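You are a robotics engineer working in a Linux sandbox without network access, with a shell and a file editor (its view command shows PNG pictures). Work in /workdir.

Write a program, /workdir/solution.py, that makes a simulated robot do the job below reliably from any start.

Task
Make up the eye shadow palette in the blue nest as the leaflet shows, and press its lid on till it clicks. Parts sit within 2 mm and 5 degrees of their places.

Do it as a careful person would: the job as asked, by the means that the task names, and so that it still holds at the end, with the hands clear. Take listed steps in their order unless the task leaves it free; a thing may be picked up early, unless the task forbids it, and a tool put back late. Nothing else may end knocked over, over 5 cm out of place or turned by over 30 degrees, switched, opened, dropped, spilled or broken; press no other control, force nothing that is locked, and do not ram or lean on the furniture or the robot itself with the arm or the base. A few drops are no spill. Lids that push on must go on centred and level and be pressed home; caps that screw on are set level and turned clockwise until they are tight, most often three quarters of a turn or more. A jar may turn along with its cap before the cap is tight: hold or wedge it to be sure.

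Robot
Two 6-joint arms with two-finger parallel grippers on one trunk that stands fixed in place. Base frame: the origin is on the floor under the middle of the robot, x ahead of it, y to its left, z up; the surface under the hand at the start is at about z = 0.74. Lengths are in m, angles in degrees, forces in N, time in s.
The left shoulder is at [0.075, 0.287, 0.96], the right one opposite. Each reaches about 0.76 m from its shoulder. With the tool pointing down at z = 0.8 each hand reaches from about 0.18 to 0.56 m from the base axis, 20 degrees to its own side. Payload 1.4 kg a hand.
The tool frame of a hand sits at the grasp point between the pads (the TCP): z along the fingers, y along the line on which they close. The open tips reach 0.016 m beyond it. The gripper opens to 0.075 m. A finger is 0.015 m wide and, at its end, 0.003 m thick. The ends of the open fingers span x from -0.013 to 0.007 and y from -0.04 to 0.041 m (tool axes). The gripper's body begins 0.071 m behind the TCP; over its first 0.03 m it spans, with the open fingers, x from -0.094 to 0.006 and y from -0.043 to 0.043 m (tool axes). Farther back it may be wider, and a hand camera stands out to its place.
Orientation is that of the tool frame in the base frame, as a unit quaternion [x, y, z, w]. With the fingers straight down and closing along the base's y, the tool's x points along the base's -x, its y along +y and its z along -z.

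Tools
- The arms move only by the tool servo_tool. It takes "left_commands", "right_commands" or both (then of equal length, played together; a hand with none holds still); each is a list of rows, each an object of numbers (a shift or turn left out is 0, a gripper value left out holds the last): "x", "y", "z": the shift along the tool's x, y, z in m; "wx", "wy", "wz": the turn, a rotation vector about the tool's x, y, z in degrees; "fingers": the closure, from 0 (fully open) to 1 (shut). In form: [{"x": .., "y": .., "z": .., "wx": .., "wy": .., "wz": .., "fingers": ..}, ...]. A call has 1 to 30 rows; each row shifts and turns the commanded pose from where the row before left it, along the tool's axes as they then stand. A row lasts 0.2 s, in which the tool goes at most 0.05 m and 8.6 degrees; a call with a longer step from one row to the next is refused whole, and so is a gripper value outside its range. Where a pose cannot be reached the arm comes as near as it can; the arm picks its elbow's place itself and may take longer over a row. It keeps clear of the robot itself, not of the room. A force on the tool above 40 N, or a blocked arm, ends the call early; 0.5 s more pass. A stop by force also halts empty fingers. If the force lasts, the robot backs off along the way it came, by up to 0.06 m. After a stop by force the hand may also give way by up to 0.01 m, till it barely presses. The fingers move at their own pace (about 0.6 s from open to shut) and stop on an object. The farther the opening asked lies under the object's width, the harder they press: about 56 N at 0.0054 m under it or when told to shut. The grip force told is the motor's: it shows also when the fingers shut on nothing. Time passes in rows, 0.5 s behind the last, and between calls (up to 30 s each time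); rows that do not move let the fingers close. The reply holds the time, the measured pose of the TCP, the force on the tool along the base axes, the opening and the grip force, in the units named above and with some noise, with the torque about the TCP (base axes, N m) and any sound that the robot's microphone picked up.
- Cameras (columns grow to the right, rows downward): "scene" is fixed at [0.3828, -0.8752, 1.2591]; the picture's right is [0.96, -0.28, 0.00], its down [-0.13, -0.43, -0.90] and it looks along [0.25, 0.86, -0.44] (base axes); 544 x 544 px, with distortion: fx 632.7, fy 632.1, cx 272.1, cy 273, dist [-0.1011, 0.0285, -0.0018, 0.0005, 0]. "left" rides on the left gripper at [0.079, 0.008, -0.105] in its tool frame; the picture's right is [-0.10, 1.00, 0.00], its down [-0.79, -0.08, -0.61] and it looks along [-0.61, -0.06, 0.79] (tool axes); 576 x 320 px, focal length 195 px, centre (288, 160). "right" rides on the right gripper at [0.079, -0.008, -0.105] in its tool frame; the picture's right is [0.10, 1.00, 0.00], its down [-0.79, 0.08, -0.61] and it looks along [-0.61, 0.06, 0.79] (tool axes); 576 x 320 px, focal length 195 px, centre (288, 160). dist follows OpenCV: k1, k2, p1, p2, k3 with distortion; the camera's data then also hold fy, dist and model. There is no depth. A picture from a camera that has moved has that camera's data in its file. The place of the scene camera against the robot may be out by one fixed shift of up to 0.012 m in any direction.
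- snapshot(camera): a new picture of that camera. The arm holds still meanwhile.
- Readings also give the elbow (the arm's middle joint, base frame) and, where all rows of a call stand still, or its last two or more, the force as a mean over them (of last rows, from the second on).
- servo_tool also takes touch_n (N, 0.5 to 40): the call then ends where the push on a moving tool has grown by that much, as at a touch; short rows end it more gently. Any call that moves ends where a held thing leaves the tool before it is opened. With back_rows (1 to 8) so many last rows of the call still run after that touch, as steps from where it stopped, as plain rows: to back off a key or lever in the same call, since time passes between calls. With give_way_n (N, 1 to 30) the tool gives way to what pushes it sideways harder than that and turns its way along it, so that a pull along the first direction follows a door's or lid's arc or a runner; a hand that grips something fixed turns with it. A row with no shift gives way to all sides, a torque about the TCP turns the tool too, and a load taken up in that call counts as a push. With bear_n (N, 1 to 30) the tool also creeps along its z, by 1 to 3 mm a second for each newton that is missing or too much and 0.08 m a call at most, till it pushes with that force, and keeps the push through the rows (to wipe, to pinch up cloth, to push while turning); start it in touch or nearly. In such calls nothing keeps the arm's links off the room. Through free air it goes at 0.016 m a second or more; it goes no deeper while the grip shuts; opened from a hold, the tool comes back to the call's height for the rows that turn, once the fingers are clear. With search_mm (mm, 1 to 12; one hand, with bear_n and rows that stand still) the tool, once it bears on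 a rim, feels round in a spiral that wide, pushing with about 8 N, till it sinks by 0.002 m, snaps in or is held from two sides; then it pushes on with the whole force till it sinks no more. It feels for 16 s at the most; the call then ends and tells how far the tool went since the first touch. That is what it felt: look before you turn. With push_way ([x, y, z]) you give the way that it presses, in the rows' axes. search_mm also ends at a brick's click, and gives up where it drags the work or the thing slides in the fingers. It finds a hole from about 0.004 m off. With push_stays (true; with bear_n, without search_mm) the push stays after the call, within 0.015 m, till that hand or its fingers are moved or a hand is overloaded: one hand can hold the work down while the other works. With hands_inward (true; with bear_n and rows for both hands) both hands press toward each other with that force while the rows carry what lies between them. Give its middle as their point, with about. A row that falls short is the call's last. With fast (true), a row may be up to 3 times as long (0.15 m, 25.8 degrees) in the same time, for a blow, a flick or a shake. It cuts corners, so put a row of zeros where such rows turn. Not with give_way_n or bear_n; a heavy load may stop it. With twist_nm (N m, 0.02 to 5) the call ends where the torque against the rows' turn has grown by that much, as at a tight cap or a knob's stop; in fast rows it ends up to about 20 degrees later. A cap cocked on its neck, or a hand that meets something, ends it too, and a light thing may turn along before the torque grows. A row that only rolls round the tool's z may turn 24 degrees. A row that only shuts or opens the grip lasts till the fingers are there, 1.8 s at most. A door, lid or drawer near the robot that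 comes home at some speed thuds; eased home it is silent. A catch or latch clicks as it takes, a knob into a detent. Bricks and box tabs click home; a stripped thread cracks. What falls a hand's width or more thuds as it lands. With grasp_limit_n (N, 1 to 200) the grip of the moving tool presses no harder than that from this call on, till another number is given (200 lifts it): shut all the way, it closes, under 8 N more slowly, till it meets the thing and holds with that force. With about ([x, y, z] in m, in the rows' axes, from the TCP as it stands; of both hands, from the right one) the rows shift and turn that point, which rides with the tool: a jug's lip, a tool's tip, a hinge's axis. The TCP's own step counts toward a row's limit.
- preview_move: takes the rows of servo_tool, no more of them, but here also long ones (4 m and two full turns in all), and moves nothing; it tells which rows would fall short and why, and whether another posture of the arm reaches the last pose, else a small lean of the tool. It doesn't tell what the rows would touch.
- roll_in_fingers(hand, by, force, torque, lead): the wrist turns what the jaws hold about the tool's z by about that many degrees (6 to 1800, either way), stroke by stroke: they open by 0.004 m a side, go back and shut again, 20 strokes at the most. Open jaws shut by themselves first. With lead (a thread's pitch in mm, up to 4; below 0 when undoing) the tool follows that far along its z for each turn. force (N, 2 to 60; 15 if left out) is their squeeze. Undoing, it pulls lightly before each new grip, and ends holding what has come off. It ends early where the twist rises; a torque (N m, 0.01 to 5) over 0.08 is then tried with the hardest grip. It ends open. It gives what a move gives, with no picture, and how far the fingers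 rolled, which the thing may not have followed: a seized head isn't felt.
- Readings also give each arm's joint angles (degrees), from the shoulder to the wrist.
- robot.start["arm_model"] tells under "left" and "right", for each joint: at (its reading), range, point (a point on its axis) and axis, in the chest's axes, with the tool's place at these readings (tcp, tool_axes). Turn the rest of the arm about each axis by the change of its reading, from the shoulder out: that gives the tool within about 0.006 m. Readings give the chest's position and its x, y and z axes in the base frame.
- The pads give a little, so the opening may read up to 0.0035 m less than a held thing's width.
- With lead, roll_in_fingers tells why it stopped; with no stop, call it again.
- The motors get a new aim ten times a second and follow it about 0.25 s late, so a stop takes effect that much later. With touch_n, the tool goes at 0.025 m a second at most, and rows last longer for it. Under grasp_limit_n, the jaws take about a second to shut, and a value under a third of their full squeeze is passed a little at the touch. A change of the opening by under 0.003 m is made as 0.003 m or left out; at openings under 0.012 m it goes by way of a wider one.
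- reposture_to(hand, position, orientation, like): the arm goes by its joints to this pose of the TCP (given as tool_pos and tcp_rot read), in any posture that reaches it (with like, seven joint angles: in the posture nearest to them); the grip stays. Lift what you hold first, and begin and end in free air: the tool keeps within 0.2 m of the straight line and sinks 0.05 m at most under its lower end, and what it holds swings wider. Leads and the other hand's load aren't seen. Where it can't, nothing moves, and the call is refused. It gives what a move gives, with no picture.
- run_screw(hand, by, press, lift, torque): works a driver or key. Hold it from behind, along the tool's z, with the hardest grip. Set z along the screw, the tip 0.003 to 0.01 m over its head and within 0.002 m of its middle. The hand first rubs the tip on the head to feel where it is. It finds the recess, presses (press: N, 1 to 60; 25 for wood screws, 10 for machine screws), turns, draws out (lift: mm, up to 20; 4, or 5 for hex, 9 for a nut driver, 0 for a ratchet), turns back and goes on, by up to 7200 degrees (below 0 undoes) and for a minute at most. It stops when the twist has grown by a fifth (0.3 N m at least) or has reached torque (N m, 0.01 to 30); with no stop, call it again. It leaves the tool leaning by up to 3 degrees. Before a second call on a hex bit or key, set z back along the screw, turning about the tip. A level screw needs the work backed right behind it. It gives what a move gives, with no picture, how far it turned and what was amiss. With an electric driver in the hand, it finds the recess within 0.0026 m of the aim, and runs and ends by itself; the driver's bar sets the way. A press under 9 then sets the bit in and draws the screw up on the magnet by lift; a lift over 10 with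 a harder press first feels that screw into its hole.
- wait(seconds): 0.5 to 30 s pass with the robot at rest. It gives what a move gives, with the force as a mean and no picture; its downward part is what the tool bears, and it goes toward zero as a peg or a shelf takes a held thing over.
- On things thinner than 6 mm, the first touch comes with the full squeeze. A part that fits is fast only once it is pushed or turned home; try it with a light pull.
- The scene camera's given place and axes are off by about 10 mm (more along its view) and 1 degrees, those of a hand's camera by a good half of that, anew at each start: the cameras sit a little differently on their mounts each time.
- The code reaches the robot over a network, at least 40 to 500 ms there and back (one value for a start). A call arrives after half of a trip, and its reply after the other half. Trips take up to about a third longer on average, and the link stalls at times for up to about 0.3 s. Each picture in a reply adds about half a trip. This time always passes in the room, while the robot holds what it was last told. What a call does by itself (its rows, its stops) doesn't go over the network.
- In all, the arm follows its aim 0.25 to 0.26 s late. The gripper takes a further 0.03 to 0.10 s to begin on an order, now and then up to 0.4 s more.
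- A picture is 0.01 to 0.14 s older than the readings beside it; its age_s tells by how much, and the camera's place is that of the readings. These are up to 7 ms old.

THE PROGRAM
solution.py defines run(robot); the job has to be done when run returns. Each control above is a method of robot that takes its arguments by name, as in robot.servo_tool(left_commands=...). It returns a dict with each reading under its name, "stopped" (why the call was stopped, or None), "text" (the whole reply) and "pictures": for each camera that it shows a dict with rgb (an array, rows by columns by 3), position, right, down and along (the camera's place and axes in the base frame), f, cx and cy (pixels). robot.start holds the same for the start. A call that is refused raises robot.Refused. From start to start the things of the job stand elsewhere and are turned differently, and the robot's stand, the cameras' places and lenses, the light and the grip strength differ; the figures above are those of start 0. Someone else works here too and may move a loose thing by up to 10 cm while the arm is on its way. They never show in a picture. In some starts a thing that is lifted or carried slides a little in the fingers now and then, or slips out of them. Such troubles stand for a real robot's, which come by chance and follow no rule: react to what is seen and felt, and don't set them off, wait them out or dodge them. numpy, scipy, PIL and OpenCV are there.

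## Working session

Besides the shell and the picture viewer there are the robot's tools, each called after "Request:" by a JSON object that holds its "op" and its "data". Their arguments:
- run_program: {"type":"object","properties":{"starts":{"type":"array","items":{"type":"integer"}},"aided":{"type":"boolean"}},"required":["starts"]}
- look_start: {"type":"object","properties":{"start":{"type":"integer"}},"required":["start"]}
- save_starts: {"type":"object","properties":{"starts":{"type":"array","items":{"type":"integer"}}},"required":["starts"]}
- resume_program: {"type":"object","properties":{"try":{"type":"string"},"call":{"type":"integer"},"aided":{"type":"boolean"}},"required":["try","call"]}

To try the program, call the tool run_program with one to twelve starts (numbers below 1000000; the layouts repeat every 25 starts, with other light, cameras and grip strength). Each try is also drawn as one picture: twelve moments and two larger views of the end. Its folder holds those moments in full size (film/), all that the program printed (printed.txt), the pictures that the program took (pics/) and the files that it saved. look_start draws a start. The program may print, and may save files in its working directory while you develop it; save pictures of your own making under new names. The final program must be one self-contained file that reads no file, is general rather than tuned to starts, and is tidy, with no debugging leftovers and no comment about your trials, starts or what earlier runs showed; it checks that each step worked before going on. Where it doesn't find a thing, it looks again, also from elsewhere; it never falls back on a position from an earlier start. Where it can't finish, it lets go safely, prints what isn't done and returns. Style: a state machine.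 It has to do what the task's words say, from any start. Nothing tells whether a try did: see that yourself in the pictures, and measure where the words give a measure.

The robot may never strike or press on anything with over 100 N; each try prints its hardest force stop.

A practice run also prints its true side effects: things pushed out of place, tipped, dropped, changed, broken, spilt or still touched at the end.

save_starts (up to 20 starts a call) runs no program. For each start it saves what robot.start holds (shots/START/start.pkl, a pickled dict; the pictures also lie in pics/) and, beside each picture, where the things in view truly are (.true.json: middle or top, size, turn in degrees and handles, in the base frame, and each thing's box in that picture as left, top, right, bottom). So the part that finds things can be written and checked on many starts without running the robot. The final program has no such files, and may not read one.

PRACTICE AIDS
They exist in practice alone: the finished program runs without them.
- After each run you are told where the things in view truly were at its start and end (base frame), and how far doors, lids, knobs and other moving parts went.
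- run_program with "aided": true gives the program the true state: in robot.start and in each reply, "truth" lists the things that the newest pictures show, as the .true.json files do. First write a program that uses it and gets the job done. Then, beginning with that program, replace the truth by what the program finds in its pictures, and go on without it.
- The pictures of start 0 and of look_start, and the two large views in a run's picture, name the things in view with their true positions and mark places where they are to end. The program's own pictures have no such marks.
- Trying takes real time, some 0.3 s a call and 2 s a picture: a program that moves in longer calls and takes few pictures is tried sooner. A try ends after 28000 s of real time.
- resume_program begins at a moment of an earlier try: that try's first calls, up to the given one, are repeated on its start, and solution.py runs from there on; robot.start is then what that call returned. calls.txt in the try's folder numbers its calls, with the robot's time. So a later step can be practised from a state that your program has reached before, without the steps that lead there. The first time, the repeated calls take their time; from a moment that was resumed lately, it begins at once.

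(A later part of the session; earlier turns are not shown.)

```bash
cd /workdir; cat src/a_geometry.py src/c_fit.py src/d_models.py
```

```text
import collections
import functools
import itertools
import re

import cv2
import numpy as np
from scipy.spatial.transform import Rotation

# ---------------------------------------------------------------- poses (4 x 4; mm and degrees)


def pose(at=(0, 0, 0), turn=None):
    T = np.eye(4)
    T[:3, 3] = at
    if turn is not None:
        T[:3, :3] = turn
    return T


def shift(x=0.0, y=0.0, z=0.0):
    return pose((x, y, z))


def _turn(i, j, degrees):
    c, s = np.cos(np.radians(degrees)), np.sin(np.radians(degrees))
    T = np.eye(4)
    T[i, i], T[i, j], T[j, i], T[j, j] = c, -s, s, c
    return T


def rx(degrees):
    return _turn(1, 2, degrees)


def ry(degrees):
    return _turn(2, 0, degrees)


def rz(degrees):
    return _turn(0, 1, degrees)


def inv(T):
    return pose(-T[:3, :3].T @ T[:3, 3], T[:3, :3].T)


def carry(T, points):
    return np.asarray(points, float) @ T[:3, :3].T + T[:3, 3]


def from_vector(v):
    """Pose of a shift v[:3] and a rotation vector v[3:]."""
    return pose(v[:3], Rotation.from_rotvec(np.radians(v[3:])).as_matrix())


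def to_vector(T):
    return np.r_[T[:3, 3], np.degrees(Rotation.from_matrix(T[:3, :3]).as_rotvec())]


def gap(A, B):
    """Where B lies in A's frame, as a vector."""
    return to_vector(inv(A) @ B)


def yaw_of(T):
    return np.degrees(np.arctan2(T[1, 0], T[0, 0]))


def tilt_of(T):
    return np.degrees(np.arccos(np.clip(T[2, 2], -1, 1)))


def slopes_of(T):
    """How steeply the frame's x and y axes rise or fall."""
    return np.abs(np.degrees(np.arcsin(np.clip(T[2, :2], -1, 1))))


def flat(x, y, z, yaw):
    return shift(x, y, z) @ rz(yaw)


def levelled(T):
    return flat(*T[:3, 3], yaw_of(T))


def wrap(degrees, period=360.0):
    return (degrees + period / 2) % period - period / 2


def norm(v):
    return float(np.linalg.norm(v))


def spread(*sigmas):
    return np.diag(np.square(np.asarray(sigmas, float)))


def transfer(T):
    """Maps a small motion of a frame to that of the frame at T within it."""
    R, (x, y, z) = T[:3, :3], np.radians(T[:3, 3])
    A = np.zeros((6, 6))
    A[:3, :3] = A[3:, 3:] = R.T
    A[:3, 3:] = -R.T @ np.array([[0, -z, y], [z, 0, -x], [-y, x, 0]])
    return A


def moved_spread(cov, T):
    A = transfer(T)
    return A @ cov @ A.T


def rectangle(w, h, x=0.0, y=0.0, z=0.0):
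    return np.array([[x - w / 2, y - h / 2, z], [x + w / 2, y - h / 2, z],
                     [x + w / 2, y + h / 2, z], [x - w / 2, y + h / 2, z]])


def overlap(corners, others):
    """Whether two convex outlines meet, as seen from above."""
    return cv2.intersectConvexConvex(np.float32(corners[:, :2]), np.float32(others[:, :2]))[0] > 0


def block(w, h, depth, x=0.0, y=0.0, z=0.0):
    return np.vstack([rectangle(w, h, x, y, z), rectangle(w, h, x, y, z - depth)])

# ---------------------------------------------------------------- fitting edge models to pictures


class View:
    """A picture with its lens, and a mask of what hides the things looked for.

    Its layers are red, green, blue, and a faint reddish tint that tells the case's rim from its reflections.
    """

    def __init__(self, picture, balance=1.0):
        self.rgb = (picture["rgb"] * balance).astype(np.float32)
        self.layers = np.dstack([self.rgb, np.clip(self.rgb @ np.float32([2, -1, -1]), -12, 12)])
        self.f = float(picture["f"])
        self.centre = np.array([picture["cx"], picture["cy"]], float) - 0.5
        self.hidden = np.zeros(self.rgb.shape[:2], np.uint8)

    def project(self, points):
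        return points[..., :2] / np.maximum(points[..., 2:], 1.0) * self.f + self.centre

    def cover(self, shapes, margin=2, base=None):
        """The mask with convex shapes (corner points in the camera's frame) added."""
        mask = np.zeros_like(self.hidden)
        for points in shapes:
            hull = cv2.convexHull(np.round(self.project(points) * 8).astype(np.int32))
            cv2.fillConvexPoly(mask, hull, 1, shift=3)
        if margin:
            mask = cv2.dilate(mask, cv2.getStructuringElement(cv2.MORPH_ELLIPSE, (2 * margin + 1,) * 2))
        return mask | (self.hidden if base is None else base)

    def shows(self, uv, mask, border=3):
        h, w = mask.shape
        inside = (uv[..., 0] > border) & (uv[..., 0] < w - 1 - border) & (uv[..., 1] > border) & (uv[..., 1] < h - 1 - border)
        u = np.clip(np.round(uv[..., 0]).astype(int), 0, w - 1)
        v = np.clip(np.round(uv[..., 1]).astype(int), 0, h - 1)
        return inside & (mask[v, u] == 0)

    def sample(self, uv, method):
        grid = uv.reshape(uv.shape[0], -1, 2).astype(np.float32)
        out = cv2.remap(self.layers, grid[..., 0], grid[..., 1], method, borderMode=cv2.BORDER_REPLICATE)
        return out.reshape(uv.shape[:-1] + (4,))

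    def colours(self, uv):
        return self.sample(uv, cv2.INTER_LINEAR)[..., :3]


class Trace:
    """Points along a model's edges at one pose, with the steps in colour found across them.

    An edge is (start, end, weights): weights . layers rises by about 1 or more from its right
    side to its left side, as seen from the camera.
    """

    STEP = 0.5

    def __init__(self, view, model, T, mask):
        edges = model(inv(T)[:3, 3])
        a, b, weights = (np.array([e[i] for e in edges], float) for i in range(3))
        length = np.linalg.norm(view.project(carry(T, b)) - view.project(carry(T, a)), axis=1)
        length = np.clip(length, 1.0, 600.0)
        count = np.clip((length - 3) / 2.5, length > 3.5, 60).astype(int)
        edge = np.repeat(np.arange(len(edges)), count)
        rank = np.arange(len(edge)) - np.repeat(np.cumsum(count) - count, count)
        trim = np.minimum(1.5 / length[edge], 0.5)
        share = trim + (1 - 2 * trim) * (rank + 0.5) / count[edge]
        X = a[edge] + share[:, None] * (b - a)[edge]
        P = carry(T, X)
        uv = view.project(P)
        along = view.project(carry(T, X + 1e-3 * (b - a)[edge])) - uv
        keep = view.shows(uv, mask) & (P[:, 2] > 20)
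        self.view, self.mask = view, mask
        self.edge, self.weights, X, P, self.uv, along = (v[keep] for v in (edge, weights[edge], X, P, uv, along))
        self.fellows = np.bincount(self.edge)[self.edge]
        self.along = along / np.linalg.norm(along, axis=1, keepdims=True)
        self.normal = np.c_[self.along[:, 1], -self.along[:, 0]]
        slope = np.c_[self.normal, -(self.normal * P[:, :2]).sum(1) / P[:, 2]] * (view.f / P[:, 2:])
        slope = slope @ T[:3, :3]
        self.jacobian = np.c_[slope, np.radians(np.cross(X, slope))]

    def steps(self, reach):
        """Offsets across the edges, and the height of the step that peaks at each (else 0)."""
        s = np.arange(-reach - 1.25, reach + 1.3, self.STEP)
        line = self.uv[:, None] + s[None, :, None] * self.normal[:, None]
        band = line[:, :, None] + np.array([-1.0, 0.0, 1.0])[:, None] * self.along[:, None, None]
        level = np.einsum("nstc,nc->ns", self.view.sample(band, cv2.INTER_CUBIC), self.weights) / 3
        rise = level[:, 3:] - level[:, :-3]
        before, here, after = rise[:, :-2], rise[:, 1:-1], rise[:, 2:]
        offset = (s[3:] + s[:-3])[1:-1] / 2
        peak = (here >= before) & (here > after) & (here > 0.35)
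        peak &= self.view.shows(self.uv[:, None] + offset[None, :, None] * self.normal[:, None], self.mask, 1)
        fine = 0.5 * (before - after) / np.minimum(before - 2 * here + after, -1e-6)
        return offset + self.STEP * np.clip(fine, -1, 1), np.where(peak, here, 0.0)

    def nearest(self, reach):
        offset, height = self.steps(reach)
        best = (np.sqrt(height) * np.exp(-0.5 * (offset / reach) ** 2)).argmax(1)
        rows = np.arange(len(best))
        return offset[rows, best], np.minimum(height[rows, best], 1.0)

    def likeliest(self, cov, rng):
        """The change of pose, within the spread cov, that brings most points onto steps."""
        sigma = np.sqrt(np.einsum("ni,ij,nj->n", self.jacobian, cov, self.jacobian))
        reach = float(np.ceil(np.clip(3 * np.percentile(sigma, 85), 3, 36)))
        rows = np.arange(len(sigma))[::max(1, len(sigma) // 220)]
        height = np.minimum(self.steps(reach)[1][rows], 1.0).astype(np.float32)
        say = self.fellows[rows] ** -0.5 / np.sum(self.fellows[rows] ** -0.5)
        J, information = self.jacobian[rows], np.linalg.inv(cov)
        root = np.linalg.cholesky(cov)
        pool = np.zeros((1, 6))
        scatter, blur = root * 1.2, max(1.0, reach / 7)
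        for _ in range(6):
            near = height.copy()
            for k in range(1, int(2.5 * blur / self.STEP) + 1):
                fade = np.exp(-0.5 * (k * self.STEP / blur) ** 2)
                np.maximum(near[:, k:], fade * height[:, :-k], out=near[:, k:])
                np.maximum(near[:, :-k], fade * height[:, k:], out=near[:, :-k])
            near -= near.mean(1, keepdims=True)
            near[:, 0] = near[:, -1] = 0
            trials = np.vstack([pool, pool[rng.integers(len(pool), size=1500)] + rng.normal(size=(1500, 6)) @ scatter.T])
            cell = np.clip(np.round((trials @ J.T + reach) / self.STEP).astype(int), 0, near.shape[1] - 1)
            score = near[np.arange(len(rows)), cell] @ say - 0.006 * np.einsum("ni,ij,nj->n", trials, information, trials)
            pool = trials[np.argsort(-score)[:40]]
            blur = max(0.8, blur * 0.7)
            scatter = np.linalg.cholesky(np.linalg.inv(information / 0.5 + J.T @ J / len(J) / (0.5 * blur ** 2)))
        return pool[0]


class Fit:
    """A fitted pose T in the camera's frame, and the share and count of the edge points that agree.

    What the picture alone says of a change d from the guess costs d.information.d / 2 - pull.d.
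    """

    def __init__(self, T, cov, share=0.0, count=0, information=None, pull=None):
        self.T, self.cov, self.share, self.count = T, cov, share, count
        self.information, self.pull = information, pull

    def good(self, share=0.6, count=20):
        return self.share >= share and self.count >= count


def fit(view, model, guess, cov, mask=None, head_start=np.eye(4)):
    """Refines the pose guess (camera frame; spread cov in the model's frame) against the picture."""
    mask = view.hidden if mask is None else mask
    information, T = np.linalg.inv(cov), guess @ head_start
    rng = np.random.default_rng(0)
    for scale in (1.0, 0.1):
        trace = Trace(view, model, T, mask)
        if len(trace.uv) < 6:
            return Fit(guess, cov)
        T = T @ from_vector(trace.likeliest(cov * scale, rng))
    for reach, softness in ((2.5, 1.0), (2.0, 0.6), (1.5, 0.45), (1.5, 0.4)):
        trace = Trace(view, model, T, mask)
        if len(trace.uv) < 6:
            return Fit(guess, cov)
        offset, height = trace.nearest(reach)
        J, change, drift = trace.jacobian, np.zeros(6), gap(guess, T)
        trust = height / (0.3 ** 2 + trace.fellows * 0.12 ** 2)
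        for _ in range(5):
            weight = trust / (1 + ((offset - J @ change) / softness) ** 2) ** 2
            H = information + (J.T * weight) @ J
            change = np.linalg.solve(H, J.T @ (weight * offset) - information @ drift)
        T = T @ from_vector(change)
    agree = (np.abs(offset - J @ change) < 0.8) & (height > 0.5)
    share = float(np.average(agree, weights=trace.fellows ** -0.5))
    return Fit(T, np.linalg.inv(H), share, int(agree.sum()), H - information, H @ gap(guess, T))


# ---------------------------------------------------------------- what the things look like
# Every thing's frame sits in the middle of its top, with x along its length and z up.
# A model gives the edges that show from a place of the eye in that frame.

BRIGHT, BLUISH, MAROON = np.array([[1 / 3, 1 / 3, 1 / 3, 0], [-1, 0, 1, 0], [0, 0, 0, 1]])
SHADES = {"cream": (237, 221, 198), "pink": (229, 155, 169), "gold": (230, 172, 74),
          "brown": (149, 96, 69), "purple": (127, 88, 169), "green": (108, 172, 122)}
COLUMNS = {shade: 26.0 * (k - 2.5) for k, shade in enumerate(SHADES)}
POCKET_Y, STRIP_Y, WELL_Y, GROOVE_Y = 7.9, -38.7, 6.95, -15.65


def outline(corners, weights):
    """Edges round a polygon whose corners run anticlockwise; weights rise toward its inside."""
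    return [(corners[k - 1], corners[k], weights) for k in range(len(corners))]


def faces_eye(a, b, eye):
    return (b[1] - a[1]) * (eye[0] - a[0]) - (b[0] - a[0]) * (eye[1] - a[1]) > 0


def far_edges(corners, eye, weights):
    return [e for e in outline(corners, weights) if not faces_eye(e[0], e[1], eye)]


def near_edges(corners, eye, weights):
    return [e for e in outline(corners, weights) if faces_eye(e[0], e[1], eye)]


def nest_model(eye):
    edges = far_edges(rectangle(220, 110), eye, BLUISH / 30) + near_edges(rectangle(220, 110), eye, BRIGHT / 14)
    edges += near_edges(rectangle(220, 110, z=-14.5), eye, BLUISH / 20)
    edges += far_edges(rectangle(171.7, 57.7, y=POCKET_Y), eye, -BRIGHT / 14)
    edges += outline(rectangle(162.8, 21.45, y=STRIP_Y), np.array([0.6, 0.4, 0, 0]) / 40)
    for shade, x in COLUMNS.items():
        step = np.r_[np.array(SHADES[shade]) - 243.0, 0]
        edges += outline(rectangle(20.8, 15.85, x, STRIP_Y), 3.5 * step / (step @ step))
    return edges


def case_model(eye):
    edges = far_edges(rectangle(169.8, 55.7), eye, -BRIGHT / 25)
    if norm(eye) > 240:
        return edges + near_edges(rectangle(169.8, 55.7, z=-8.9), eye, -BRIGHT / 25) + far_edges(rectangle(164.2, 50.1), eye, -BRIGHT / 12)
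    return edges + outline(rectangle(164.2, 50.1), -BRIGHT / 12) + near_edges(rectangle(169.2, 55.1), eye, MAROON / 7)


def insert_model(eye):
    edges = outline(rectangle(162.55, 48.65), BRIGHT / 25)
    for recess in [(22.4, 27.3, x, WELL_Y) for x in COLUMNS.values()] + [(92.1, 9.5, 0, GROOVE_Y)]:
        edges += far_edges(rectangle(*recess), eye, -BRIGHT / 20)
    return edges


def lid_model(eye):
    return outline(rectangle(170, 55.8), -BLUISH / 30) + outline(rectangle(163.1, 48.9), BLUISH / 30)


def pan_model(shade):
    brightness = np.mean(SHADES[shade])
    tint = np.r_[np.array(SHADES[shade]) - brightness, 0]
    bleed = (brightness - 150) / 80
    top = rectangle(19.8 + bleed, 24.8 + bleed)
    weights = tint / norm(tint) * min(4.5 / norm(tint), 0.09)
    return lambda eye: far_edges(top, eye, weights) + near_edges(top - (0, 0, 0.35), eye, weights)


def applicator_model(eye):
    edges = []
    for x0, x1, width, weights in ((-29.1, 29.1, 7.0, -BRIGHT / 25), (30, 41.3, 7.6, -BLUISH / 25), (-41.3, -30, 7.6, -BLUISH / 25)):
        for a, b in (((x0, -width / 2), (x1, -width / 2)), ((x1, width / 2), (x0, width / 2))):
            z = -4.85 if faces_eye(a, b, eye) else -0.8
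            edges.append(((*a, z), (*b, z), weights))
    for end in (1, -1):
        z = -4.1 if end * eye[0] > 44.35 else -0.7
        edges.append(((end * 44.35, -end * 2.6, z), (end * 44.35, end * 2.6, z), -BLUISH / 25))
        edges.append(((end * 29.1, end * 3, -0.3), (end * 29.1, -end * 3, -0.3), -BLUISH / 25))
    return edges


def ramp(value, zero, one):
    return np.clip((value - zero) / (one - zero), 0, 1)


def warmth(rgb):
    return (rgb[..., 0] - rgb[..., 2]) / (rgb[..., 0] + rgb[..., 2] + 20)


def like_sponge(rgb):
    return ramp(warmth(rgb), 0.02, 0.09) * ramp(rgb.mean(-1), 90, 140)


def hue_chroma_level(rgb):
    x, y = rgb[..., 0] - (rgb[..., 1] + rgb[..., 2]) / 2, 0.866 * (rgb[..., 1] - rgb[..., 2])
    return np.degrees(np.arctan2(y, x)), np.log(np.hypot(x, y) + 1), np.log(np.abs(rgb.mean(-1)) + 1)


def likeness_to(shade):
    def likeness(rgb):
        hue, chroma, level = (a - b for a, b in zip(hue_chroma_level(rgb), hue_chroma_level(np.array(SHADES[shade], float))))
        return np.exp(-0.5 * ((wrap(hue) / (15 if shade == "cream" else 10)) ** 2 + (chroma / 0.35) ** 2 + (level / 0.45) ** 2))
    return likeness


class Kind:
    """A kind of thing: its looks, where it is laid out, where it belongs and how it is taken.

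    likeness tells from 0 to 1 how much a colour is like the thing's; stand is the height of its top as it is
    laid out; seat is its pose on its host, sink how deep it goes into the host, and bite how far the
    fingertips reach below its top. A thin part shifted by border rests on the rim beside its seat.
    """

    def __init__(self, size, model, likeness, stand, host=None, seat=None, sink=0.0, bite=0.0, reversible=True):
        self.length, self.width, self.height = size
        self.model, self.likeness, self.stand = model, likeness, stand
        self.host, self.seat, self.sink, self.bite = host, seat, sink, bite
        self.turns = (0, 180) if reversible else (0,)
        self.corners = block(*size)
        self.small, self.thin = self.length < 30, self.height < 8
        self.border = (0, 15.5 if self.small else -6.3 if self.thin else 0, 0)


KINDS = {
    "nest": Kind((220, 110, 16), nest_model, lambda rgb: ramp(warmth(rgb), -0.15, -0.26), 756, reversible=False),
    "case": Kind((170, 56, 10), case_model, lambda rgb: ramp(rgb.mean(-1), 110, 60), 762, "nest", shift(0, POCKET_Y, 6), 4, 5.3),
    "insert": Kind((162.6, 48.6, 10), insert_model, lambda rgb: ramp(rgb.mean(-1), 165, 225), 762, "case", shift(z=4.2), 5.8, 5.3, False),
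    **{shade: Kind((21, 26, 7), pan_model(shade), likeness_to(shade), 760, "insert", shift(x, WELL_Y, 3.5), 3.5, 4.0)
       for shade, x in COLUMNS.items()},
    "applicator": Kind((89, 7, 7), applicator_model, lambda rgb: ramp(rgb.mean(-1), 120, 70), 759.7, "insert", shift(0, GROOVE_Y, 3.5), 3.5, 4.8),
    "lid": Kind((170, 56, 10.7), lid_model, lambda rgb: ramp(warmth(rgb), 0.06, 0.22), 762.7, "case", shift(z=10.7), 4.2, 5.5),
}
PARTS = list(KINDS)[1:]
APPLICATOR_MARKS = [(KINDS["applicator"].likeness, 54, 7, 0), (like_sponge, 11, 7, 37), (like_sponge, 11, 7, -37)]
TABLE, TRAY_FLOOR, PALETTE_TOP = 740.0, 744.0, 769.0

# The hand: its camera, and the outline of a finger by which the camera's true place is found.
MOUNTS = {"left": shift(79.4, 7.9, -104.7) @ rz(95.61) @ rx(-37.74),
          "right": shift(79.4, -7.9, -104.7) @ rz(84.39) @ rx(-37.74)}
FINGER_BACK = np.array([(5.1, 2.66, 15.3), (5.3, 4.38, 5.0), (5.1, 6.65, -7.1), (5.6, 7.54, -13.15), (5.5, 14.29, -29.0), (5.6, 21.78, -47.0)])
FINGER_FACE = np.array([(3.0, 0.2, 15.1), (-6.3, 0.3, 15.3), (-10.95, 0.2, 9.1), (-18.0, 0.2, 1.25), (-32.0, 1.14, -14.15), (-44.0, 1.9, -27.65)])
TIP = shift(z=15.8)
WIDEST = 75.0


def fingers_model(opening):
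    edges = []
    for side in (1, -1):
        back, face = (p * (1, side, 1) + (0, side * opening / 2, 0) for p in (FINGER_BACK, FINGER_FACE))
        edges += [(a, b, side * BRIGHT / 25) for a, b in zip(back, back[1:])]
        edges += [(a, b, -side * BRIGHT / 25) for a, b in zip(face, face[1:])]
    return lambda eye: edges


def gripper_shapes(opening):
    """Convex pieces of the fingers and the gripper's body, in the tool's frame."""
    tip = [(5, 0, 16), (5, 2.7, 16), (-6.5, 0, 16), (5.5, 7.6, -13), (5, 0, -13), (-31, 0, -13)]
    root = [(5.5, 7.6, -13), (5, 0, -13), (-31, 0, -13), (5.5, 23, -49), (5.5, 27, -62), (5, 0, -62), (-70, 2, -58)]
    shapes = [np.array(piece) * (1, side, 1) + (0, side * opening / 2, 0) for side in (1, -1) for piece in (tip, root)]
    return shapes + [block(100, opening + 56, 40, x=-44, z=-68)]
```

```bash
cd /workdir; cat src/e_world.py src/f_arm.py src/g_find.py
```

```text
# ---------------------------------------------------------------- where everything is

JOINT_ERROR = spread(1.5, 1.5, 2.0, 2.5, 2.5, 3.5)
POSTURE_ERROR = spread(1.3, 1.3, 1.3, 0.3, 0.3, 0.3)
SLACK = spread(0.25, 0.25, 0.25, 0.08, 0.08, 0.08)


def along_ray(T, sigma):
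    """A spread, in the frame T of a thing before the camera, along the line of sight."""
    ray = np.r_[T[:3, :3].T @ T[:3, 3] / norm(T[:3, 3]), 0, 0, 0]
    return sigma ** 2 * np.outer(ray, ray)


def evidence(kind, found):
    """What a fit tells, allowing for a small thing's outline being a poor guide to its distance and tilt."""
    if kind.small:
        doubt = along_ray(found.T, 4 * (norm(found.T[:3, 3]) / 140) ** 2) + spread(0.2, 0.2, 0.2, 6, 6, 1)
    elif kind.thin:
        doubt = along_ray(found.T, 1.5) + spread(0.2, 0.3, 0.2, 20, 1, 0.5)
    else:
        doubt = along_ray(found.T, 0.4) + spread(0.1, 0.1, 0.1, 0.05, 0.05, 0.05)
    soften = np.linalg.inv(np.eye(6) + found.information @ doubt)
    return soften @ found.information, soften @ found.pull


class World:
    """A Kalman filter over the errors of the arms' readings and the poses of the things.

    An arm has an offset in each joint, and a further error of its tool that changes with its posture.
    A thing that lies in the nest is kept in the nest's frame, any other in the base frame.
    """

    def __init__(self):
        keys = [(side, what) for side in SIDE for what in ("joints", "tool")] + list(KINDS)
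        self.slot = {key: slice(6 * k, 6 * k + 6) for k, key in enumerate(keys)}
        self.cov = np.zeros((6 * len(keys),) * 2)
        self.errors = {key: np.zeros(6) for key in keys[:4]}
        self.poses, self.nested = {}, set()
        for side in SIDE:
            self.loosen((side, "joints"), JOINT_ERROR)
            self.loosen((side, "tool"), POSTURE_ERROR)

    def tool(self, side, q):
        return forward(side, q + self.errors[side, "joints"]) @ from_vector(self.errors[side, "tool"])

    def joints(self, side, tool):
        """The readings at which the tool truly has this pose."""
        offsets = self.errors[side, "joints"]
        return joints_for(side, tool @ inv(from_vector(self.errors[side, "tool"])), JOINT_LOW[2] + offsets[2]) - offsets

    def knows(self, name):
        return name in self.poses and (name not in self.nested or "nest" in self.poses)

    def pose(self, name):
        return self.poses["nest"] @ self.poses[name] if name in self.nested else self.poses[name]

    def seat(self, name):
        return self.pose(KINDS[name].host) @ KINDS[name].seat

    def over_nest(self, name, T):
        """Whether the part, at this pose, would be over some of the nest."""
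        outlines = carry(T, KINDS[name].corners), carry(self.poses["nest"], KINDS["nest"].corners)
        return overlap(*(corners[:4] for corners in outlines))

    def spread_of(self, name):
        return self.cov[self.slot[name], self.slot[name]]

    def loosen(self, key, cov, keep=1.0):
        slot = self.slot[key]
        self.cov[slot] *= keep
        self.cov[:, slot] *= keep
        self.cov[slot, slot] += cov

    def put(self, name, T, cov, nested=False):
        self.forget(name)
        self.loosen(name, cov)
        self.poses[name] = inv(self.poses["nest"]) @ T if nested else T
        if nested:
            self.nested.add(name)

    def forget(self, name):
        self.loosen(name, 0, keep=0)
        self.poses.pop(name, None)
        self.nested.discard(name)

    def arm_moved(self, side, degrees):
        keep = np.exp(-degrees / 60)
        self.errors[side, "tool"] *= keep
        self.loosen((side, "tool"), (1 - keep ** 2) * POSTURE_ERROR + min(degrees, 1) * SLACK, keep)

    def sensitivity(self, side, q, name):
        """How the thing's pose, as that hand sees it, changes with the filter's state."""
        H = np.zeros((6, len(self.cov)))
        H[:, self.slot[name]] = np.eye(6)
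        if name in self.nested:
            H[:, self.slot["nest"]] = transfer(self.poses[name])
        by_tool = -transfer(inv(self.tool(side, q)) @ self.pose(name))
        H[:, self.slot[side, "tool"]] = by_tool
        H[:, self.slot[side, "joints"]] = by_tool @ jacobian(side, q + self.errors[side, "joints"])
        return H

    def update(self, H, information, pull):
        gain = self.cov @ H.T @ np.linalg.inv(np.eye(6) + information @ H @ self.cov @ H.T)
        change = gain @ pull
        self.cov -= gain @ information @ H @ self.cov
        self.cov = (self.cov + self.cov.T) / 2
        for key in self.errors:
            self.errors[key] += change[self.slot[key]]
        for name in self.poses:
            self.poses[name] = self.poses[name] @ from_vector(change[self.slot[name]])

    def pin(self, name, T, cov):
        """Takes it as known that the thing lies at T, within the spread cov."""
        H = np.zeros((6, len(self.cov)))
        H[:, self.slot[name]] = np.eye(6)
        information = np.linalg.inv(cov)
        self.update(H, information, information @ gap(self.pose(name), T))

    def off_seat(self, name, T):
        """A pose of the part in the frame of its seat, whichever way round it may go in."""
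        return min((inv(self.seat(name)) @ T @ rz(turn) for turn in KINDS[name].turns), key=lambda off: abs(yaw_of(off)))

# ---------------------------------------------------------------- moving an arm

SIDESTEP = np.array([0.3, 0, 0, 0, 0.6, 0.6])
RUN_UP, OVERTRAVEL = 16.0, 9.0
TRAVEL_HEIGHT = 797.0


class Stuck(Exception):
    """The job cannot go on."""


class Arm:
    """Moves one hand to true poses, and takes its pictures."""

    def __init__(self, robot, world, side):
        self.robot, self.world, self.side = robot, world, side
        self.mount, self.balance = MOUNTS[side], np.ones(3)
        self.q = self.reply = self.opening = self.load = None
        self.calibrated = self.clicked = False
        self.read(robot.start)
        self.anchor()

    @property
    def tool(self):
        return self.world.tool(self.side, self.q)

    @property
    def aim(self):
        """The pose last asked for."""
        return self.world.tool(self.side, self.command - self.lag)

    @property
    def camera(self):
        return self.tool @ self.mount

    def lowest_tip(self, tool):
        return carry(tool @ TIP, rectangle(11.5, self.opening + 3, x=-0.7))[:, 2].min()

    def is_at(self, target, slack):
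        """Whether the fingertips are where this pose has them, within slack: along their width, across it and in height."""
        wanted, reached = target @ TIP, self.tool @ TIP
        return bool((np.abs([*gap(wanted, reached)[:2], reached[2, 3] - wanted[2, 3]]) < slack).all())

    def read(self, reply):
        turn = Rotation.from_quat(reply[self.side + "_tcp_rot"]).as_matrix()
        q = joints_for(self.side, pose(1000 * np.array(reply[self.side + "_tool_pos"]), turn))
        if self.q is not None:
            self.world.arm_moved(self.side, norm(q - self.q))
        self.q, self.reply, self.opening = q, reply, 1000 * reply[self.side + "_gripper_width"]
        self.clicked |= bool(re.search(r"heard:.*(snap|click)", reply.get("text", "")))

    def anchor(self):
        """Takes the commanded pose to be where the arm stands."""
        self.command, self.lag, self.descents = self.q, np.zeros(6), 0

    def send(self, rows, **options):
        """Plays rows; tells whether all of them ran."""
        for k in range(0, len(rows), 30):
            self.read(self.robot.servo_tool(**{self.side + "_commands": rows[k:k + 30]}, **options))
            if self.reply["stopped"] or "out of reach" in self.reply["text"]:
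                self.anchor()
                return False
        return True

    def rows_to(self, q, step):
        """The rows that take the commanded pose to these joint angles, plus the arm's lag."""
        command = np.clip(np.clip(q, JOINT_LOW, JOINT_HIGH) + self.lag, JOINT_LOW - 1, JOINT_HIGH + 1)
        for count in itertools.count(1):
            poses = [forward(self.side, c) for c in np.linspace(self.command, command, count + 1)]
            moves = [gap(A, B) for A, B in zip(poses, poses[1:])]
            if all(norm(move[:3]) <= step and norm(move[3:]) <= 7.5 for move in moves):
                break
        self.command = command
        return [dict(zip(("x", "y", "z", "wx", "wy", "wz"), (move * (0.001, 0.001, 0.001, 1, 1, 1)).tolist())) for move in moves]

    def follow(self, path, step=30.0, opening=None):
        """Goes through joint angles, at so many mm a row, and comes to rest."""
        rows = [row for q, size in zip(path, np.broadcast_to(step, len(path))) for row in self.rows_to(q, size)]
        if opening is not None:
            rows[0]["fingers"] = 1 - min(opening / WIDEST, 1)
        return self.send(rows + [{}, {}])

    def joints(self, target):
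        return self.world.joints(self.side, target)

    def go(self, *targets, step=8.0, opening=None):
        """Short, straight moves."""
        return self.follow([self.joints(T) for T in targets], step, opening)

    def lower(self, target):
        """Comes down to a pose in free air with every joint turning the same way each time, and learns the lag."""
        goal = np.clip(self.joints(target), JOINT_LOW, JOINT_HIGH)
        if self.follow([self.joints(shift(z=RUN_UP) @ target) + SIDESTEP, self.joints(shift(z=6) @ target), goal], (8, 4, 3)):
            self.descents = self.descents + 1 if self.is_at(target, 5) else 1
            self.lag = self.lag + max(0.9 / self.descents, 0.4) * np.clip(goal - self.q, -4, 4)

    def land(self, contact, overtravel=OVERTRAVEL):
        """Comes down in the same way onto something, and bears on it lightly."""
        above, near, beyond = (self.joints(shift(z=z) @ contact) for z in (RUN_UP, 4, -overtravel))
        return self.follow([above + SIDESTEP, near, beyond], (8, 4, 2.5))

    def press_till_click(self):
        """Presses along the fingers, harder until there is a click, and draws back."""
        for force in (14, 22, 30, 30):
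            if self.clicked or not self.send([{}] * 14, bear_n=force):
                break
        pressed = self.tool[2, 3]
        for _ in range(5):
            if self.tool[2, 3] < pressed + 20:
                self.send([{"z": -0.005}] * 6 + [{}, {}])
        self.anchor()

    def travel(self, target, step=30.0, opening=None):
        """Goes up to a safe height, across, and down to the target."""
        def raised(T):
            return shift(z=max(0.0, TRAVEL_HEIGHT - (T @ TIP)[2, 3])) @ T

        move, self.descents = gap(self.tool, target), 0
        if norm((target - self.tool)[:2, 3]) < 15 and norm(move[3:]) < 8:
            return self.go(target, step=15, opening=opening)
        up, over, end = (np.clip(self.joints(T), JOINT_LOW, JOINT_HIGH) for T in (raised(self.tool), raised(target), target))
        path = [up, up] if norm(up - self.q) > 0.3 else []
        path += sweep(self.side, up, over) + ([over, end] if norm(end - over) > 0.3 else [])
        return self.follow(path, step, opening)

    def set_fingers(self, opening):
        return self.send([{"fingers": 1 - min(opening / WIDEST, 1)}, {}])

    def grips(self, span):
        """Whether the shut fingers are held apart by something of about this width."""
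        self.read(self.robot.wait(seconds=0.5))
        return span - 3 < self.opening < span + 3 and self.reply[self.side + "_grasp_force"] > 4

    def look(self):
        view = View(self.robot.snapshot(camera=self.side)["pictures"][self.side], self.balance)
        view.hidden = view.cover([carry(inv(self.mount), shape) for shape in gripper_shapes(self.opening)])
        return view

    def calibrate(self, view):
        """Finds the camera's place from the fingers' outline and its colour cast from the table."""
        guess = inv(MOUNTS[self.side])
        found = fit(view, fingers_model(self.opening), guess, moved_spread(spread(4, 4, 7, 0.4, 0.4, 0.4), guess), 0 * view.hidden)
        if not found.good(0.8, 60):
            return False
        self.mount = inv(found.T)
        colours, shown = from_above(view, self.camera, TABLE, view.hidden)
        plain = colours[shown & (np.abs(warmth(colours)) < 0.15)]
        table = np.median(plain[plain.sum(1) >= np.median(plain.sum(1))], axis=0)
        self.balance, self.calibrated = self.balance * 195 / table, True
        return True

# ---------------------------------------------------------------- finding things on the table

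CELL = 2.0
AREA_X, AREA_Y = np.arange(170, 700, CELL), np.arange(-540, 560, CELL)


def from_above(view, camera, z, mask):
    """The picture laid out on the level z over the working area, and which cells it shows."""
    points = carry(inv(camera), np.stack(np.broadcast_arrays(AREA_X[:, None], AREA_Y[None, :], z), -1))
    uv = view.project(points)
    near = (points[..., 2] > 40) & (np.linalg.norm(points, axis=-1) < max(2.0 * (camera[2, 3] - z), 300))
    return view.colours(uv), view.shows(uv, mask) & near


def stencil(name, yaw, length, width, middle):
    """Weights that sum a likeness over a part of the thing's shape, less that over its surroundings."""
    reach = int((np.hypot(length, width) / 2 + abs(middle)) / CELL) + 6
    x, y = CELL * np.mgrid[-reach:reach + 1, -reach:reach + 1]
    c, s = np.cos(np.radians(yaw)), np.sin(np.radians(yaw))
    beyond = np.maximum(np.abs(c * x + s * y - middle) - length / 2, np.abs(c * y - s * x) - width / 2)
    if name == "lid":
        inside, outside = np.abs(beyond + 2) < 4, (beyond < -9) | ((beyond > 5) & (beyond < 10))
    else:
        rim = 4 if name == "case" else 0
        inside, outside = (beyond <= 0) * (1 + rim * (beyond > -7)), (beyond > 2) & (beyond < 9)
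    return (inside / inside.sum() - outside / outside.sum()).astype(np.float32)


def candidates(view, camera, name, mask, count=3):
    """Scores and poses (base frame) of the places that look like the thing, the likeliest first."""
    kind = KINDS[name]
    colours, shown = from_above(view, camera, kind.stand, mask)
    marks = APPLICATOR_MARKS if name == "applicator" else [(kind.likeness, kind.length, kind.width, 0)]
    yaws, scores = np.arange(0, 180, 10.0 if kind.small else 5.0), 1.0
    for likeness, *shape in marks:
        like = (likeness(colours) * shown).astype(np.float32)
        scores = np.minimum(scores, [cv2.filter2D(like, -1, stencil(name, yaw, *shape), borderType=cv2.BORDER_CONSTANT) for yaw in yaws])
    best, places = scores.max(0), []
    while len(places) < count and best.max() > 0.1:
        i, j = np.unravel_index(best.argmax(), best.shape)
        places.append((float(best[i, j]), flat(AREA_X[i], AREA_Y[j], kind.stand, yaws[scores[:, i, j].argmax()])))
        best[max(i - 15, 0):i + 16, max(j - 15, 0):j + 16] = 0
    return places


def colour_at(view, T, points):
    return np.median(view.colours(view.project(carry(T, points))[None])[0], axis=0)


def shade_of(colour):
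    shade = max(SHADES, key=lambda shade: likeness_to(shade)(colour))
    return shade if likeness_to(shade)(colour) > 0.02 else None


def has_colours(view, T, name, mask):
    """Whether a pan, the applicator or the nest's colour strip shows its own colours at this pose."""
    if name in SHADES:
        return shade_of(colour_at(view, T, np.vstack([rectangle(12, 15), rectangle(5, 6)]))) == name
    if name == "applicator":
        tips = [colour_at(view, T, rectangle(6, 2, x, z=-1)) for x in (-36, 36)]
        return all(0.07 < warmth(tip) < 0.3 and tip.mean() > 120 for tip in tips)
    if name == "nest":
        swatches = {shade: rectangle(10, 6, x, STRIP_Y) for shade, x in COLUMNS.items()}
        matches = [shade_of(colour_at(view, T, points)) == shade for shade, points in swatches.items()
                   if view.shows(view.project(carry(T, points)), mask).all()]
        return 2 * sum(matches) >= len(matches)
    return True


def best_fit(view, name, guess, cov, mask):
    """Fits a thing; one with a row of like marks is also tried one mark farther to each side."""
    slips = (0, -26, 26) if name in ("nest", "insert") and cov[0, 0] > 5 ** 2 else (0,)
    fits = [fit(view, KINDS[name].model, guess, cov, mask, shift(slip)) for slip in slips]
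    return max(fits, key=lambda found: found.share * found.count)


def in_frame(view, T, name):
    corners = carry(T, KINDS[name].corners[:4])
    return bool(view.shows(view.project(corners), 0 * view.hidden, -4).all())


def leaning(view, camera, name, mask, place):
    """The pose near this place that fits best if the thing leans on something with one of its edges."""
    kind = KINDS[name]
    tilts = [tilt(np.degrees(np.arcsin(rise / extent))) for tilt, extent in ((rx, kind.width), (ry, kind.length))
             for rise in (-16, -7, 7, 16) if extent > 20]
    turns = range(0, 180, 45) if kind.small else (0,) if len(kind.turns) > 1 else (0, 180)
    cov = spread(2, 2, 1, 10, 10, 12) if kind.small else spread(6, 3, 1, 4, 4, 3)
    guesses = (inv(camera) @ place @ rz(turn) @ tilt for turn in turns for tilt in tilts)
    fits = (fit(view, kind.model, guess, cov + along_ray(guess, 7), mask) for guess in guesses)
    return camera @ max(fits, key=lambda found: found.share - np.sort(slopes_of(camera @ found.T)) @ (1 / 60, 1 / 400)).T


def confirm(view, camera, name, mask, place):
    """The guesses and fits by which the picture shows the whole thing near this place."""
    kind = KINDS[name]
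    for turn in (0, 90) if kind.small else (0,) if len(kind.turns) > 1 else (0, 180):
        guess = inv(camera) @ place @ rz(turn)
        cov = spread(2, 2, 1, 3, 3, 8) if kind.small else spread(7, 3, 1, 3, 3, 3)
        found = best_fit(view, name, guess, cov + along_ray(guess, 8 if kind.small else 12), mask)
        if found.good(0.82 if kind.small or name == "insert" else 0.72, 14 if kind.small else 30):
            whole = len(Trace(view, kind.model, found.T, 0 * mask).uv)
            if found.count > 0.5 * whole and in_frame(view, found.T, name) and has_colours(view, found.T, name, mask):
                yield guess, found
```

```bash
cd /workdir; cat src/h_plan.py src/i_sight.py src/b_arm_model.py
```

```text
# ---------------------------------------------------------------- choosing grips and viewpoints


def strain(arm, tool, least=4.0):
    """A cost for working at this tool pose: nothing with room in all joints, endless with less than the least."""
    room = trunk_gap(tool) / 2
    for up in (25, 0):
        if room >= least:
            room = min(room, leeway(arm.joints(shift(z=up) @ tool)))
    return np.inf if room < least else max(0.0, 18 - room) ** 2 / 10


Grip = collections.namedtuple("Grip", "cost tool span across cant key")


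def make_grip(kind, heading, lean, cant, back):
    """A way to hold a part: what speaks against it, and the tool's pose in the part's frame.

    The tool leans about the line on which the fingers close and cants across it. A long part is
    held somewhat back from its middle, so that the hand's camera sees both of its ends.
    """
    across = heading % 180 == 0
    span = kind.width if across else kind.length
    depth = max(kind.bite, 3.2 + span / 2 * abs(np.sin(np.radians(cant)))) - 5.5 * abs(np.sin(np.radians(lean)))
    tool = rz(heading) @ shift(-back, 0, -depth) @ DOWN @ rx(cant) @ ry(-lean) @ inv(TIP)
    cost = lean ** 2 / 50 + abs(cant) * 2 + cant ** 2 / 4 + 3 * (not across) + max(back - 14, 0) / 3
    return Grip(cost, tool, span, across, cant, (heading, lean, cant, back))


@functools.lru_cache(None)
def grips_for(name):
    kind = KINDS[name]
    headings = (0, 90, 180, 270) if kind.small else (0, 180)
    steepest = 18 if name == "lid" else 6 if kind.length > 100 else 0
    backs = (14, 22, 30) if kind.length > 100 else (0,)
    grips = itertools.product(headings, (0, -8, 8, 16, 22, 28, 34), range(-steepest, steepest + 1, 2), backs)
    return [make_grip(kind, *grip) for grip in grips]


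Plan = collections.namedtuple("Plan", "cost arm grip goal")
NO_PLAN = Plan(np.inf, None, None, None)


def by_cost(plans):
    return sorted((plan for plan in plans if plan.cost < np.inf), key=lambda plan: plan.cost)


def holds(arms, name, poses):
    """The ways in which the part can be held at one of these poses, the cheapest first."""
    ways = itertools.product(arms, grips_for(name), poses)
    return by_cost(Plan(grip.cost + strain(arm, T @ grip.tool), arm, grip, T) for arm, grip, T in ways)


def best_carry(picks, goals, limit=np.inf):
    """The cheapest of the picks whose grip also reaches one of the goals."""
    best = NO_PLAN
    for pick, goal in itertools.product(picks, goals):
        if pick.cost >= min(best.cost, limit):
            break
        cost = pick.cost + strain(pick.arm, goal @ pick.grip.tool)
        if cost < best.cost:
            best = pick._replace(cost=cost, goal=goal)
    return best


def best_detour(picks, placings, spots):
    """The cheapest way to carry a part by way of one of the spots, where it is taken anew."""
    best = NO_PLAN
    for spot in spots if picks and placings else ():
        first = best_carry(picks[:30], [spot], best.cost - placings[0].cost)
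        second = best_carry(placings[:30], [spot], best.cost - first.cost) if first.arm else NO_PLAN
        if first.cost + second.cost < best.cost:
            best = first._replace(cost=first.cost + second.cost)
    return best


def vantage(arm, points, nearest, anew=False):
    """The cost and the tool pose for seeing the points clear of the fingers and their load; anew, from another side."""
    best, heading = (np.inf, None), yaw_of(arm.tool @ DOWN)
    aim = np.array([0.55, -0.33, 0.77] if arm.load and not arm.load.kind.small else [0, -0.37, 0.93])
    for distance, turn, lean in itertools.product(nearest * np.array([1, 1.25, 1.55]), range(-180, 180, 20), (0, -12, 12, 24, 36)):
        tool = rz(heading + turn) @ DOWN @ ry(-lean)
        tool[:3, 3] = points.mean(0) - carry(tool @ arm.mount, distance * aim)
        if max(abs(tool[1, 3]), abs((tool @ arm.mount)[1, 3])) > 440 or (tool @ TIP)[2, 3] < TRAVEL_HEIGHT:
            continue
        x, y, z = carry(inv(tool @ arm.mount), points).T
        outside = np.maximum(np.abs(y / z + 0.45) - 0.32, 0) + np.maximum(np.abs(x / z) - 1.3, 0)
        turning = max(0, 120 - abs(turn)) / 3 if anew else turn ** 2 / 3000
        cost = strain(arm, tool) + 25 * outside.sum() + 18 * distance / nearest + turning + lean ** 2 / 100
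        if cost < best[0]:
            best = (cost, tool)
    return best

# ---------------------------------------------------------------- keeping track of things by sight

NEW_GRIP = spread(2.5, 0.3, 0.2, 0.7, 1.0, 1.0)
SAME_GRIP = spread(2.0, 0.15, 0.2, 0.4, 0.7, 0.25)


class Load:
    """A part in the fingers, with its pose T in the tool's frame."""

    def __init__(self, name, T):
        self.name, self.kind = name, KINDS[name]
        self.T = self.prior = T
        self.doubt = NEW_GRIP

    def agrees(self, found):
        """A pan shows two edges between the fingers, of which one may be lost against what lies behind it."""
        return found.good(0.45 if self.kind.small else 0.6, 7)

    def sighting(self, view, mount, doubt):
        """The fit of the part in the picture, and the pose that follows from it within this doubt."""
        guess, cov = inv(mount) @ self.prior, moved_spread(doubt, rz(90 * (abs(self.T[1, 0]) > 0.7)))
        found = fit(view, self.kind.model, guess, 2 * cov + spread(*[0.5] * 6) + along_ray(guess, 4 * self.kind.small))
        TRACE(view, "held", self.name, guess, found)
        if not self.agrees(found):
            return found, self.T
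        information, pull = evidence(self.kind, found)
        return found, self.prior @ from_vector(np.linalg.solve(np.linalg.inv(cov) + information, pull))

    def refresh(self, view, mount):
        """Refines the pose from the hand's picture; tells whether the part shows in the fingers."""
        found, self.T = self.sighting(view, mount, self.doubt if self.kind.thin else NEW_GRIP + spread(0, 0.5, 1, 3, 1, 0))
        if found.share < 0.75:
            slipped, T = self.sighting(view, mount, spread(3, 0.5, 4, 3, self.kind.length / 20, 2))
            if slipped.good(max(0.7, found.share + (0.45 if self.kind.thin else 0.25)), 7):
                found, self.T, self.prior = slipped, T, T
        if self.doubt is NEW_GRIP or not self.kind.thin:
            self.prior, self.doubt = self.T, SAME_GRIP
        return self.agrees(found)

    def move_along_ray(self, tool, mount, drop):
        """Shifts the pose along the camera's line of sight, by as much as lowers it by drop."""
        ray = self.T[:3, 3] - mount[:3, 3]
        self.T = self.prior = shift(*ray * drop / -(tool[2, :3] @ ray)) @ self.T


class Sight:
    """Feeds the hands' pictures into the world's filter."""

    def __init__(self, world):
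        self.world, self.levelled = world, set()

    def mask_for(self, arm, view, name, through_lid=True):
        """What hides the thing from this hand, or could be taken for it."""
        world, eye = self.world, inv(arm.camera)
        top = world.pose(name)[2, 3] if world.knows(name) else np.inf
        opaque = PARTS[:-1] if through_lid else PARTS
        higher = [other for other in opaque if world.knows(other) and world.pose(other)[2, 3] > top + 2]
        shapes = [carry(eye @ world.pose(other), KINDS[other].corners) for other in higher]
        if name in SHADES and not world.knows(name) and world.knows("nest"):
            shapes.append(carry(eye @ world.pose("nest"), rectangle(32, 27, COLUMNS[name], STRIP_Y)))
        if arm.load and arm.load.name in opaque:
            shapes.append(carry(inv(arm.mount) @ arm.load.T, arm.load.kind.corners))
        return view.cover([shape for shape in shapes if shape[:, 2].min() > 10], 1)

    def track(self, arm, view, name):
        """Refines a known thing's pose from the picture; tells whether it showed there."""
        world, kind = self.world, KINDS[name]
        guess = inv(arm.camera) @ world.pose(name)
        if guess[2, 3] < 30 or norm(guess[:3, 3]) > 380:
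            return False
        H = world.sensitivity(arm.side, arm.q, name)
        cov = 2 * H @ world.cov @ H.T + spread(0.7, 0.7, 0.7, 0.4, 0.4, 0.5) + along_ray(guess, 4 * kind.small)
        found = best_fit(view, name, guess, cov, self.mask_for(arm, view, name))
        TRACE(view, name, name, guess, found)
        if not found.good(0.55 if kind.small else 0.65, 10 if kind.length < 100 else 30):
            return False
        if name == "nest" and not has_colours(view, found.T, name, self.mask_for(arm, view, name, through_lid=False)):
            return False
        world.update(H, *evidence(kind, found))
        self.settle(name)
        return True

    def settle(self, name):
        """Once a thing's height is well known, pins it to the stand or the floor that it evidently lies on."""
        world, kind = self.world, KINDS[name]
        T, sigmas = world.pose(name), np.sqrt(np.diag(world.spread_of(name)))
        if name in self.levelled or name in world.nested or sigmas[2] > 2.6 or tilt_of(T) > min(1 + 3 * norm(sigmas[3:5]), 5):
            return
        if name != "nest" and (not world.knows("nest") or world.over_nest(name, T)):
            return
        for z, sigma in ((kind.stand, 0.2), (TABLE + 1.5 + kind.height, 1.5)):
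            if abs(T[2, 3] - z) < 4.5:
                world.pin(name, flat(T[0, 3], T[1, 3], z, yaw_of(T)), spread(100, 100, sigma, 0.1, 0.1, 100))
                self.levelled.add(name)
                return

    def felt_floor(self, arm, name):
        """Takes it as known that the fingertips rest on the floor beside the thing, if that can be."""
        world, kind = self.world, KINDS[name]
        above = world.pose(name)[2, 3] - arm.lowest_tip(arm.tool)
        error = min((kind.stand - TRAY_FLOOR - above, kind.height - above), key=abs)
        print("  felt", round(above, 1), round(error, 1))  # DEV
        if abs(error) > 6:
            return False
        information = np.diag([0, 0, 0.15 ** -2, 0, 0, 0])
        world.update(world.sensitivity(arm.side, arm.q, name), information, information @ (0, 0, error, 0, 0, 0))
        return True

    def lose(self, name):
        self.world.forget(name)
        self.levelled.discard(name)

    def discover(self, arm, view, name, close=False):
        """Looks for an unknown thing all over the picture; gives the places that deserve a closer look.

        From close by, a part is also found where it does not lie flat.
        """
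        world, mask = self.world, self.mask_for(arm, view, name)
        if name != "nest" and not world.knows("nest"):
            return []
        places = candidates(view, arm.camera, name, mask)
        for k, (score, place) in enumerate(places):
            ray = (arm.camera - place)[:3, 3]
            raised = shift(*ray * (PALETTE_TOP - place[2, 3]) / ray[2]) @ place
            if name != "nest" and world.over_nest(name, raised):
                places[k] = score, raised
        sightings = [sighting for _, place in places for sighting in confirm(view, arm.camera, name, mask, place)]
        if not sightings and close and name != "nest":
            poses = (leaning(view, arm.camera, name, mask, place) for _, place in places if norm((place - arm.camera)[:3, 3]) < 230)
            sightings = [sighting for place in poses for sighting in confirm(view, arm.camera, name, mask, place)]
        if not sightings:
            return [place for score, place in places if score > max(0.15, 0.5 * places[0][0])]
        guess, found = max(sightings, key=lambda sighting: sighting[1].share)
        doubt = spread(50, 50, 0.1, 0.05, 0.05, 30) if name == "nest" else spread(50, 50, 7, 4, 4, 30)
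        world.put(name, arm.camera @ guess, doubt)
        world.update(world.sensitivity(arm.side, arm.q, name), *evidence(KINDS[name], found))
        TRACE(view, name, name, guess, found)
        return []

    def observe(self, arm, names=KINDS):
        """Takes a picture and refines the known things in it; gives the picture and the things that showed."""
        view = arm.look()
        seen = {arm.load.name} if arm.load and arm.load.refresh(view, arm.mount) else set()
        return view, seen | {name for name in names if self.world.knows(name) and self.track(arm, view, name)}
# ---------------------------------------------------------------- the arms' kinematics

SIDE = {"left": 1, "right": -1}
DOWN = pose(turn=np.diag([-1.0, 1.0, -1.0]))
WRIST_TO_TCP = shift(44.0, 0, 166.3)
UPPER_ARM, FOREARM = 264.0, norm((245.0, 60.0))
FOREARM_BEND = np.degrees(np.arctan2(60.0, 245.0))
JOINT_LOW = np.array([-148.0, -88, 21, -88, -88, -118])
JOINT_HIGH = np.array([148.0, 118, 175, 88, 88, 118])


def shoulder(side):
    return np.array([60.0, 300.0 * SIDE[side], 960.0])


def forward(side, q):
    elbow = pose(shoulder(side)) @ rz(q[0]) @ shift(x=20) @ ry(q[1]) @ shift(z=UPPER_ARM)
    wrist = elbow @ ry(q[2] - 90) @ shift(245, 0, 60) @ ry(q[3] - 90) @ shift(z=-74)
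    return wrist @ rx(q[4]) @ rz(q[5]) @ DOWN @ WRIST_TO_TCP


def joints_for(side, T, least_elbow=FOREARM_BEND):
    """The joint angles for a tool pose; where it is too far away, those that reach out toward it."""
    wrist = (T @ inv(WRIST_TO_TCP))[:3, 3] - shoulder(side)
    base = np.degrees(np.arctan2(wrist[1], wrist[0]))
    R = rz(-base) @ T @ DOWN
    pitch, sway, roll = np.degrees([np.arctan2(R[0, 2], R[2, 2]), np.arcsin(np.clip(-R[1, 2], -1, 1)),
                                    np.arctan2(R[1, 0], R[1, 1])])
    x = np.hypot(*wrist[:2]) - 20 + 74 * np.sin(np.radians(pitch))
    z = wrist[2] + 74 * np.cos(np.radians(pitch))
    cosine = np.clip((x * x + z * z - UPPER_ARM ** 2 - FOREARM ** 2) / (2 * UPPER_ARM * FOREARM), -1, 1)
    bend = max(np.arccos(cosine), np.radians(least_elbow - FOREARM_BEND))
    upper = np.degrees(np.arctan2(x, z) - np.arctan2(FOREARM * np.sin(bend), UPPER_ARM + FOREARM * np.cos(bend)))
    elbow = np.degrees(bend) + FOREARM_BEND
    return np.array([base, upper, elbow, pitch + 180 - upper - elbow, sway, roll])


def jacobian(side, q):
    """The tool's motion in its own frame for one degree of each joint."""
    T = forward(side, q)
    return np.array([gap(T, forward(side, q + 0.01 * e)) * 100 for e in np.eye(6)]).T


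def leeway(q):
    """How many degrees the joint nearest to its limit has left, or how many mm of reach, whichever is less."""
    reach, longest = (UPPER_ARM + FOREARM) * np.cos(np.radians(np.array([q[2], JOINT_LOW[2]]) - FOREARM_BEND) / 2)
    return float(min(np.minimum(q - JOINT_LOW, JOINT_HIGH - q).min(), longest - reach))


def trunk_gap(tool):
    """How far the gripper and the wrist stay from the robot's trunk."""
    return float((carry(tool, [(-46, 0, -62), (40, 0, -167)])[:, 0] - (253, 209)).min() + max(tool[2, 3] - 760, 0) / 4)


def sweep(side, q0, q1):
    """Joint angles that carry the tool round the shoulder, at an even height and tilt."""
    ends = []
    for q in (q0, q1):
        T, heading = forward(side, q), q[0] + q[5]
        x, y, z = T[:3, 3] - shoulder(side)
        ends.append((np.array([np.degrees(np.arctan2(y, x)), np.hypot(x, y), z, heading]), pose(turn=(rz(-heading) @ T)[:3, :3])))
    (start, tilt), (end, last_tilt) = ends
    count = int(np.ceil(max(np.abs(q1 - q0).max() / 6, 1)))
    path = []
    for share in np.arange(1, count) / count:
        bearing, radius, z, heading = start + share * (end - start)
        turn = rz(heading - bearing) @ tilt @ from_vector(share * gap(tilt, last_tilt))
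        nearer = (joints_for(side, pose(shoulder(side)) @ rz(bearing) @ shift(r, 0, z) @ turn) for r in np.arange(radius, 150, -5))
        path.append(next((q for q in nearer if q[2] > min(q0[2], q1[2], 35) - 1), q0 + share * (q1 - q0)))
    return [np.clip(q, JOINT_LOW, JOINT_HIGH) for q in path] + [q1]
```

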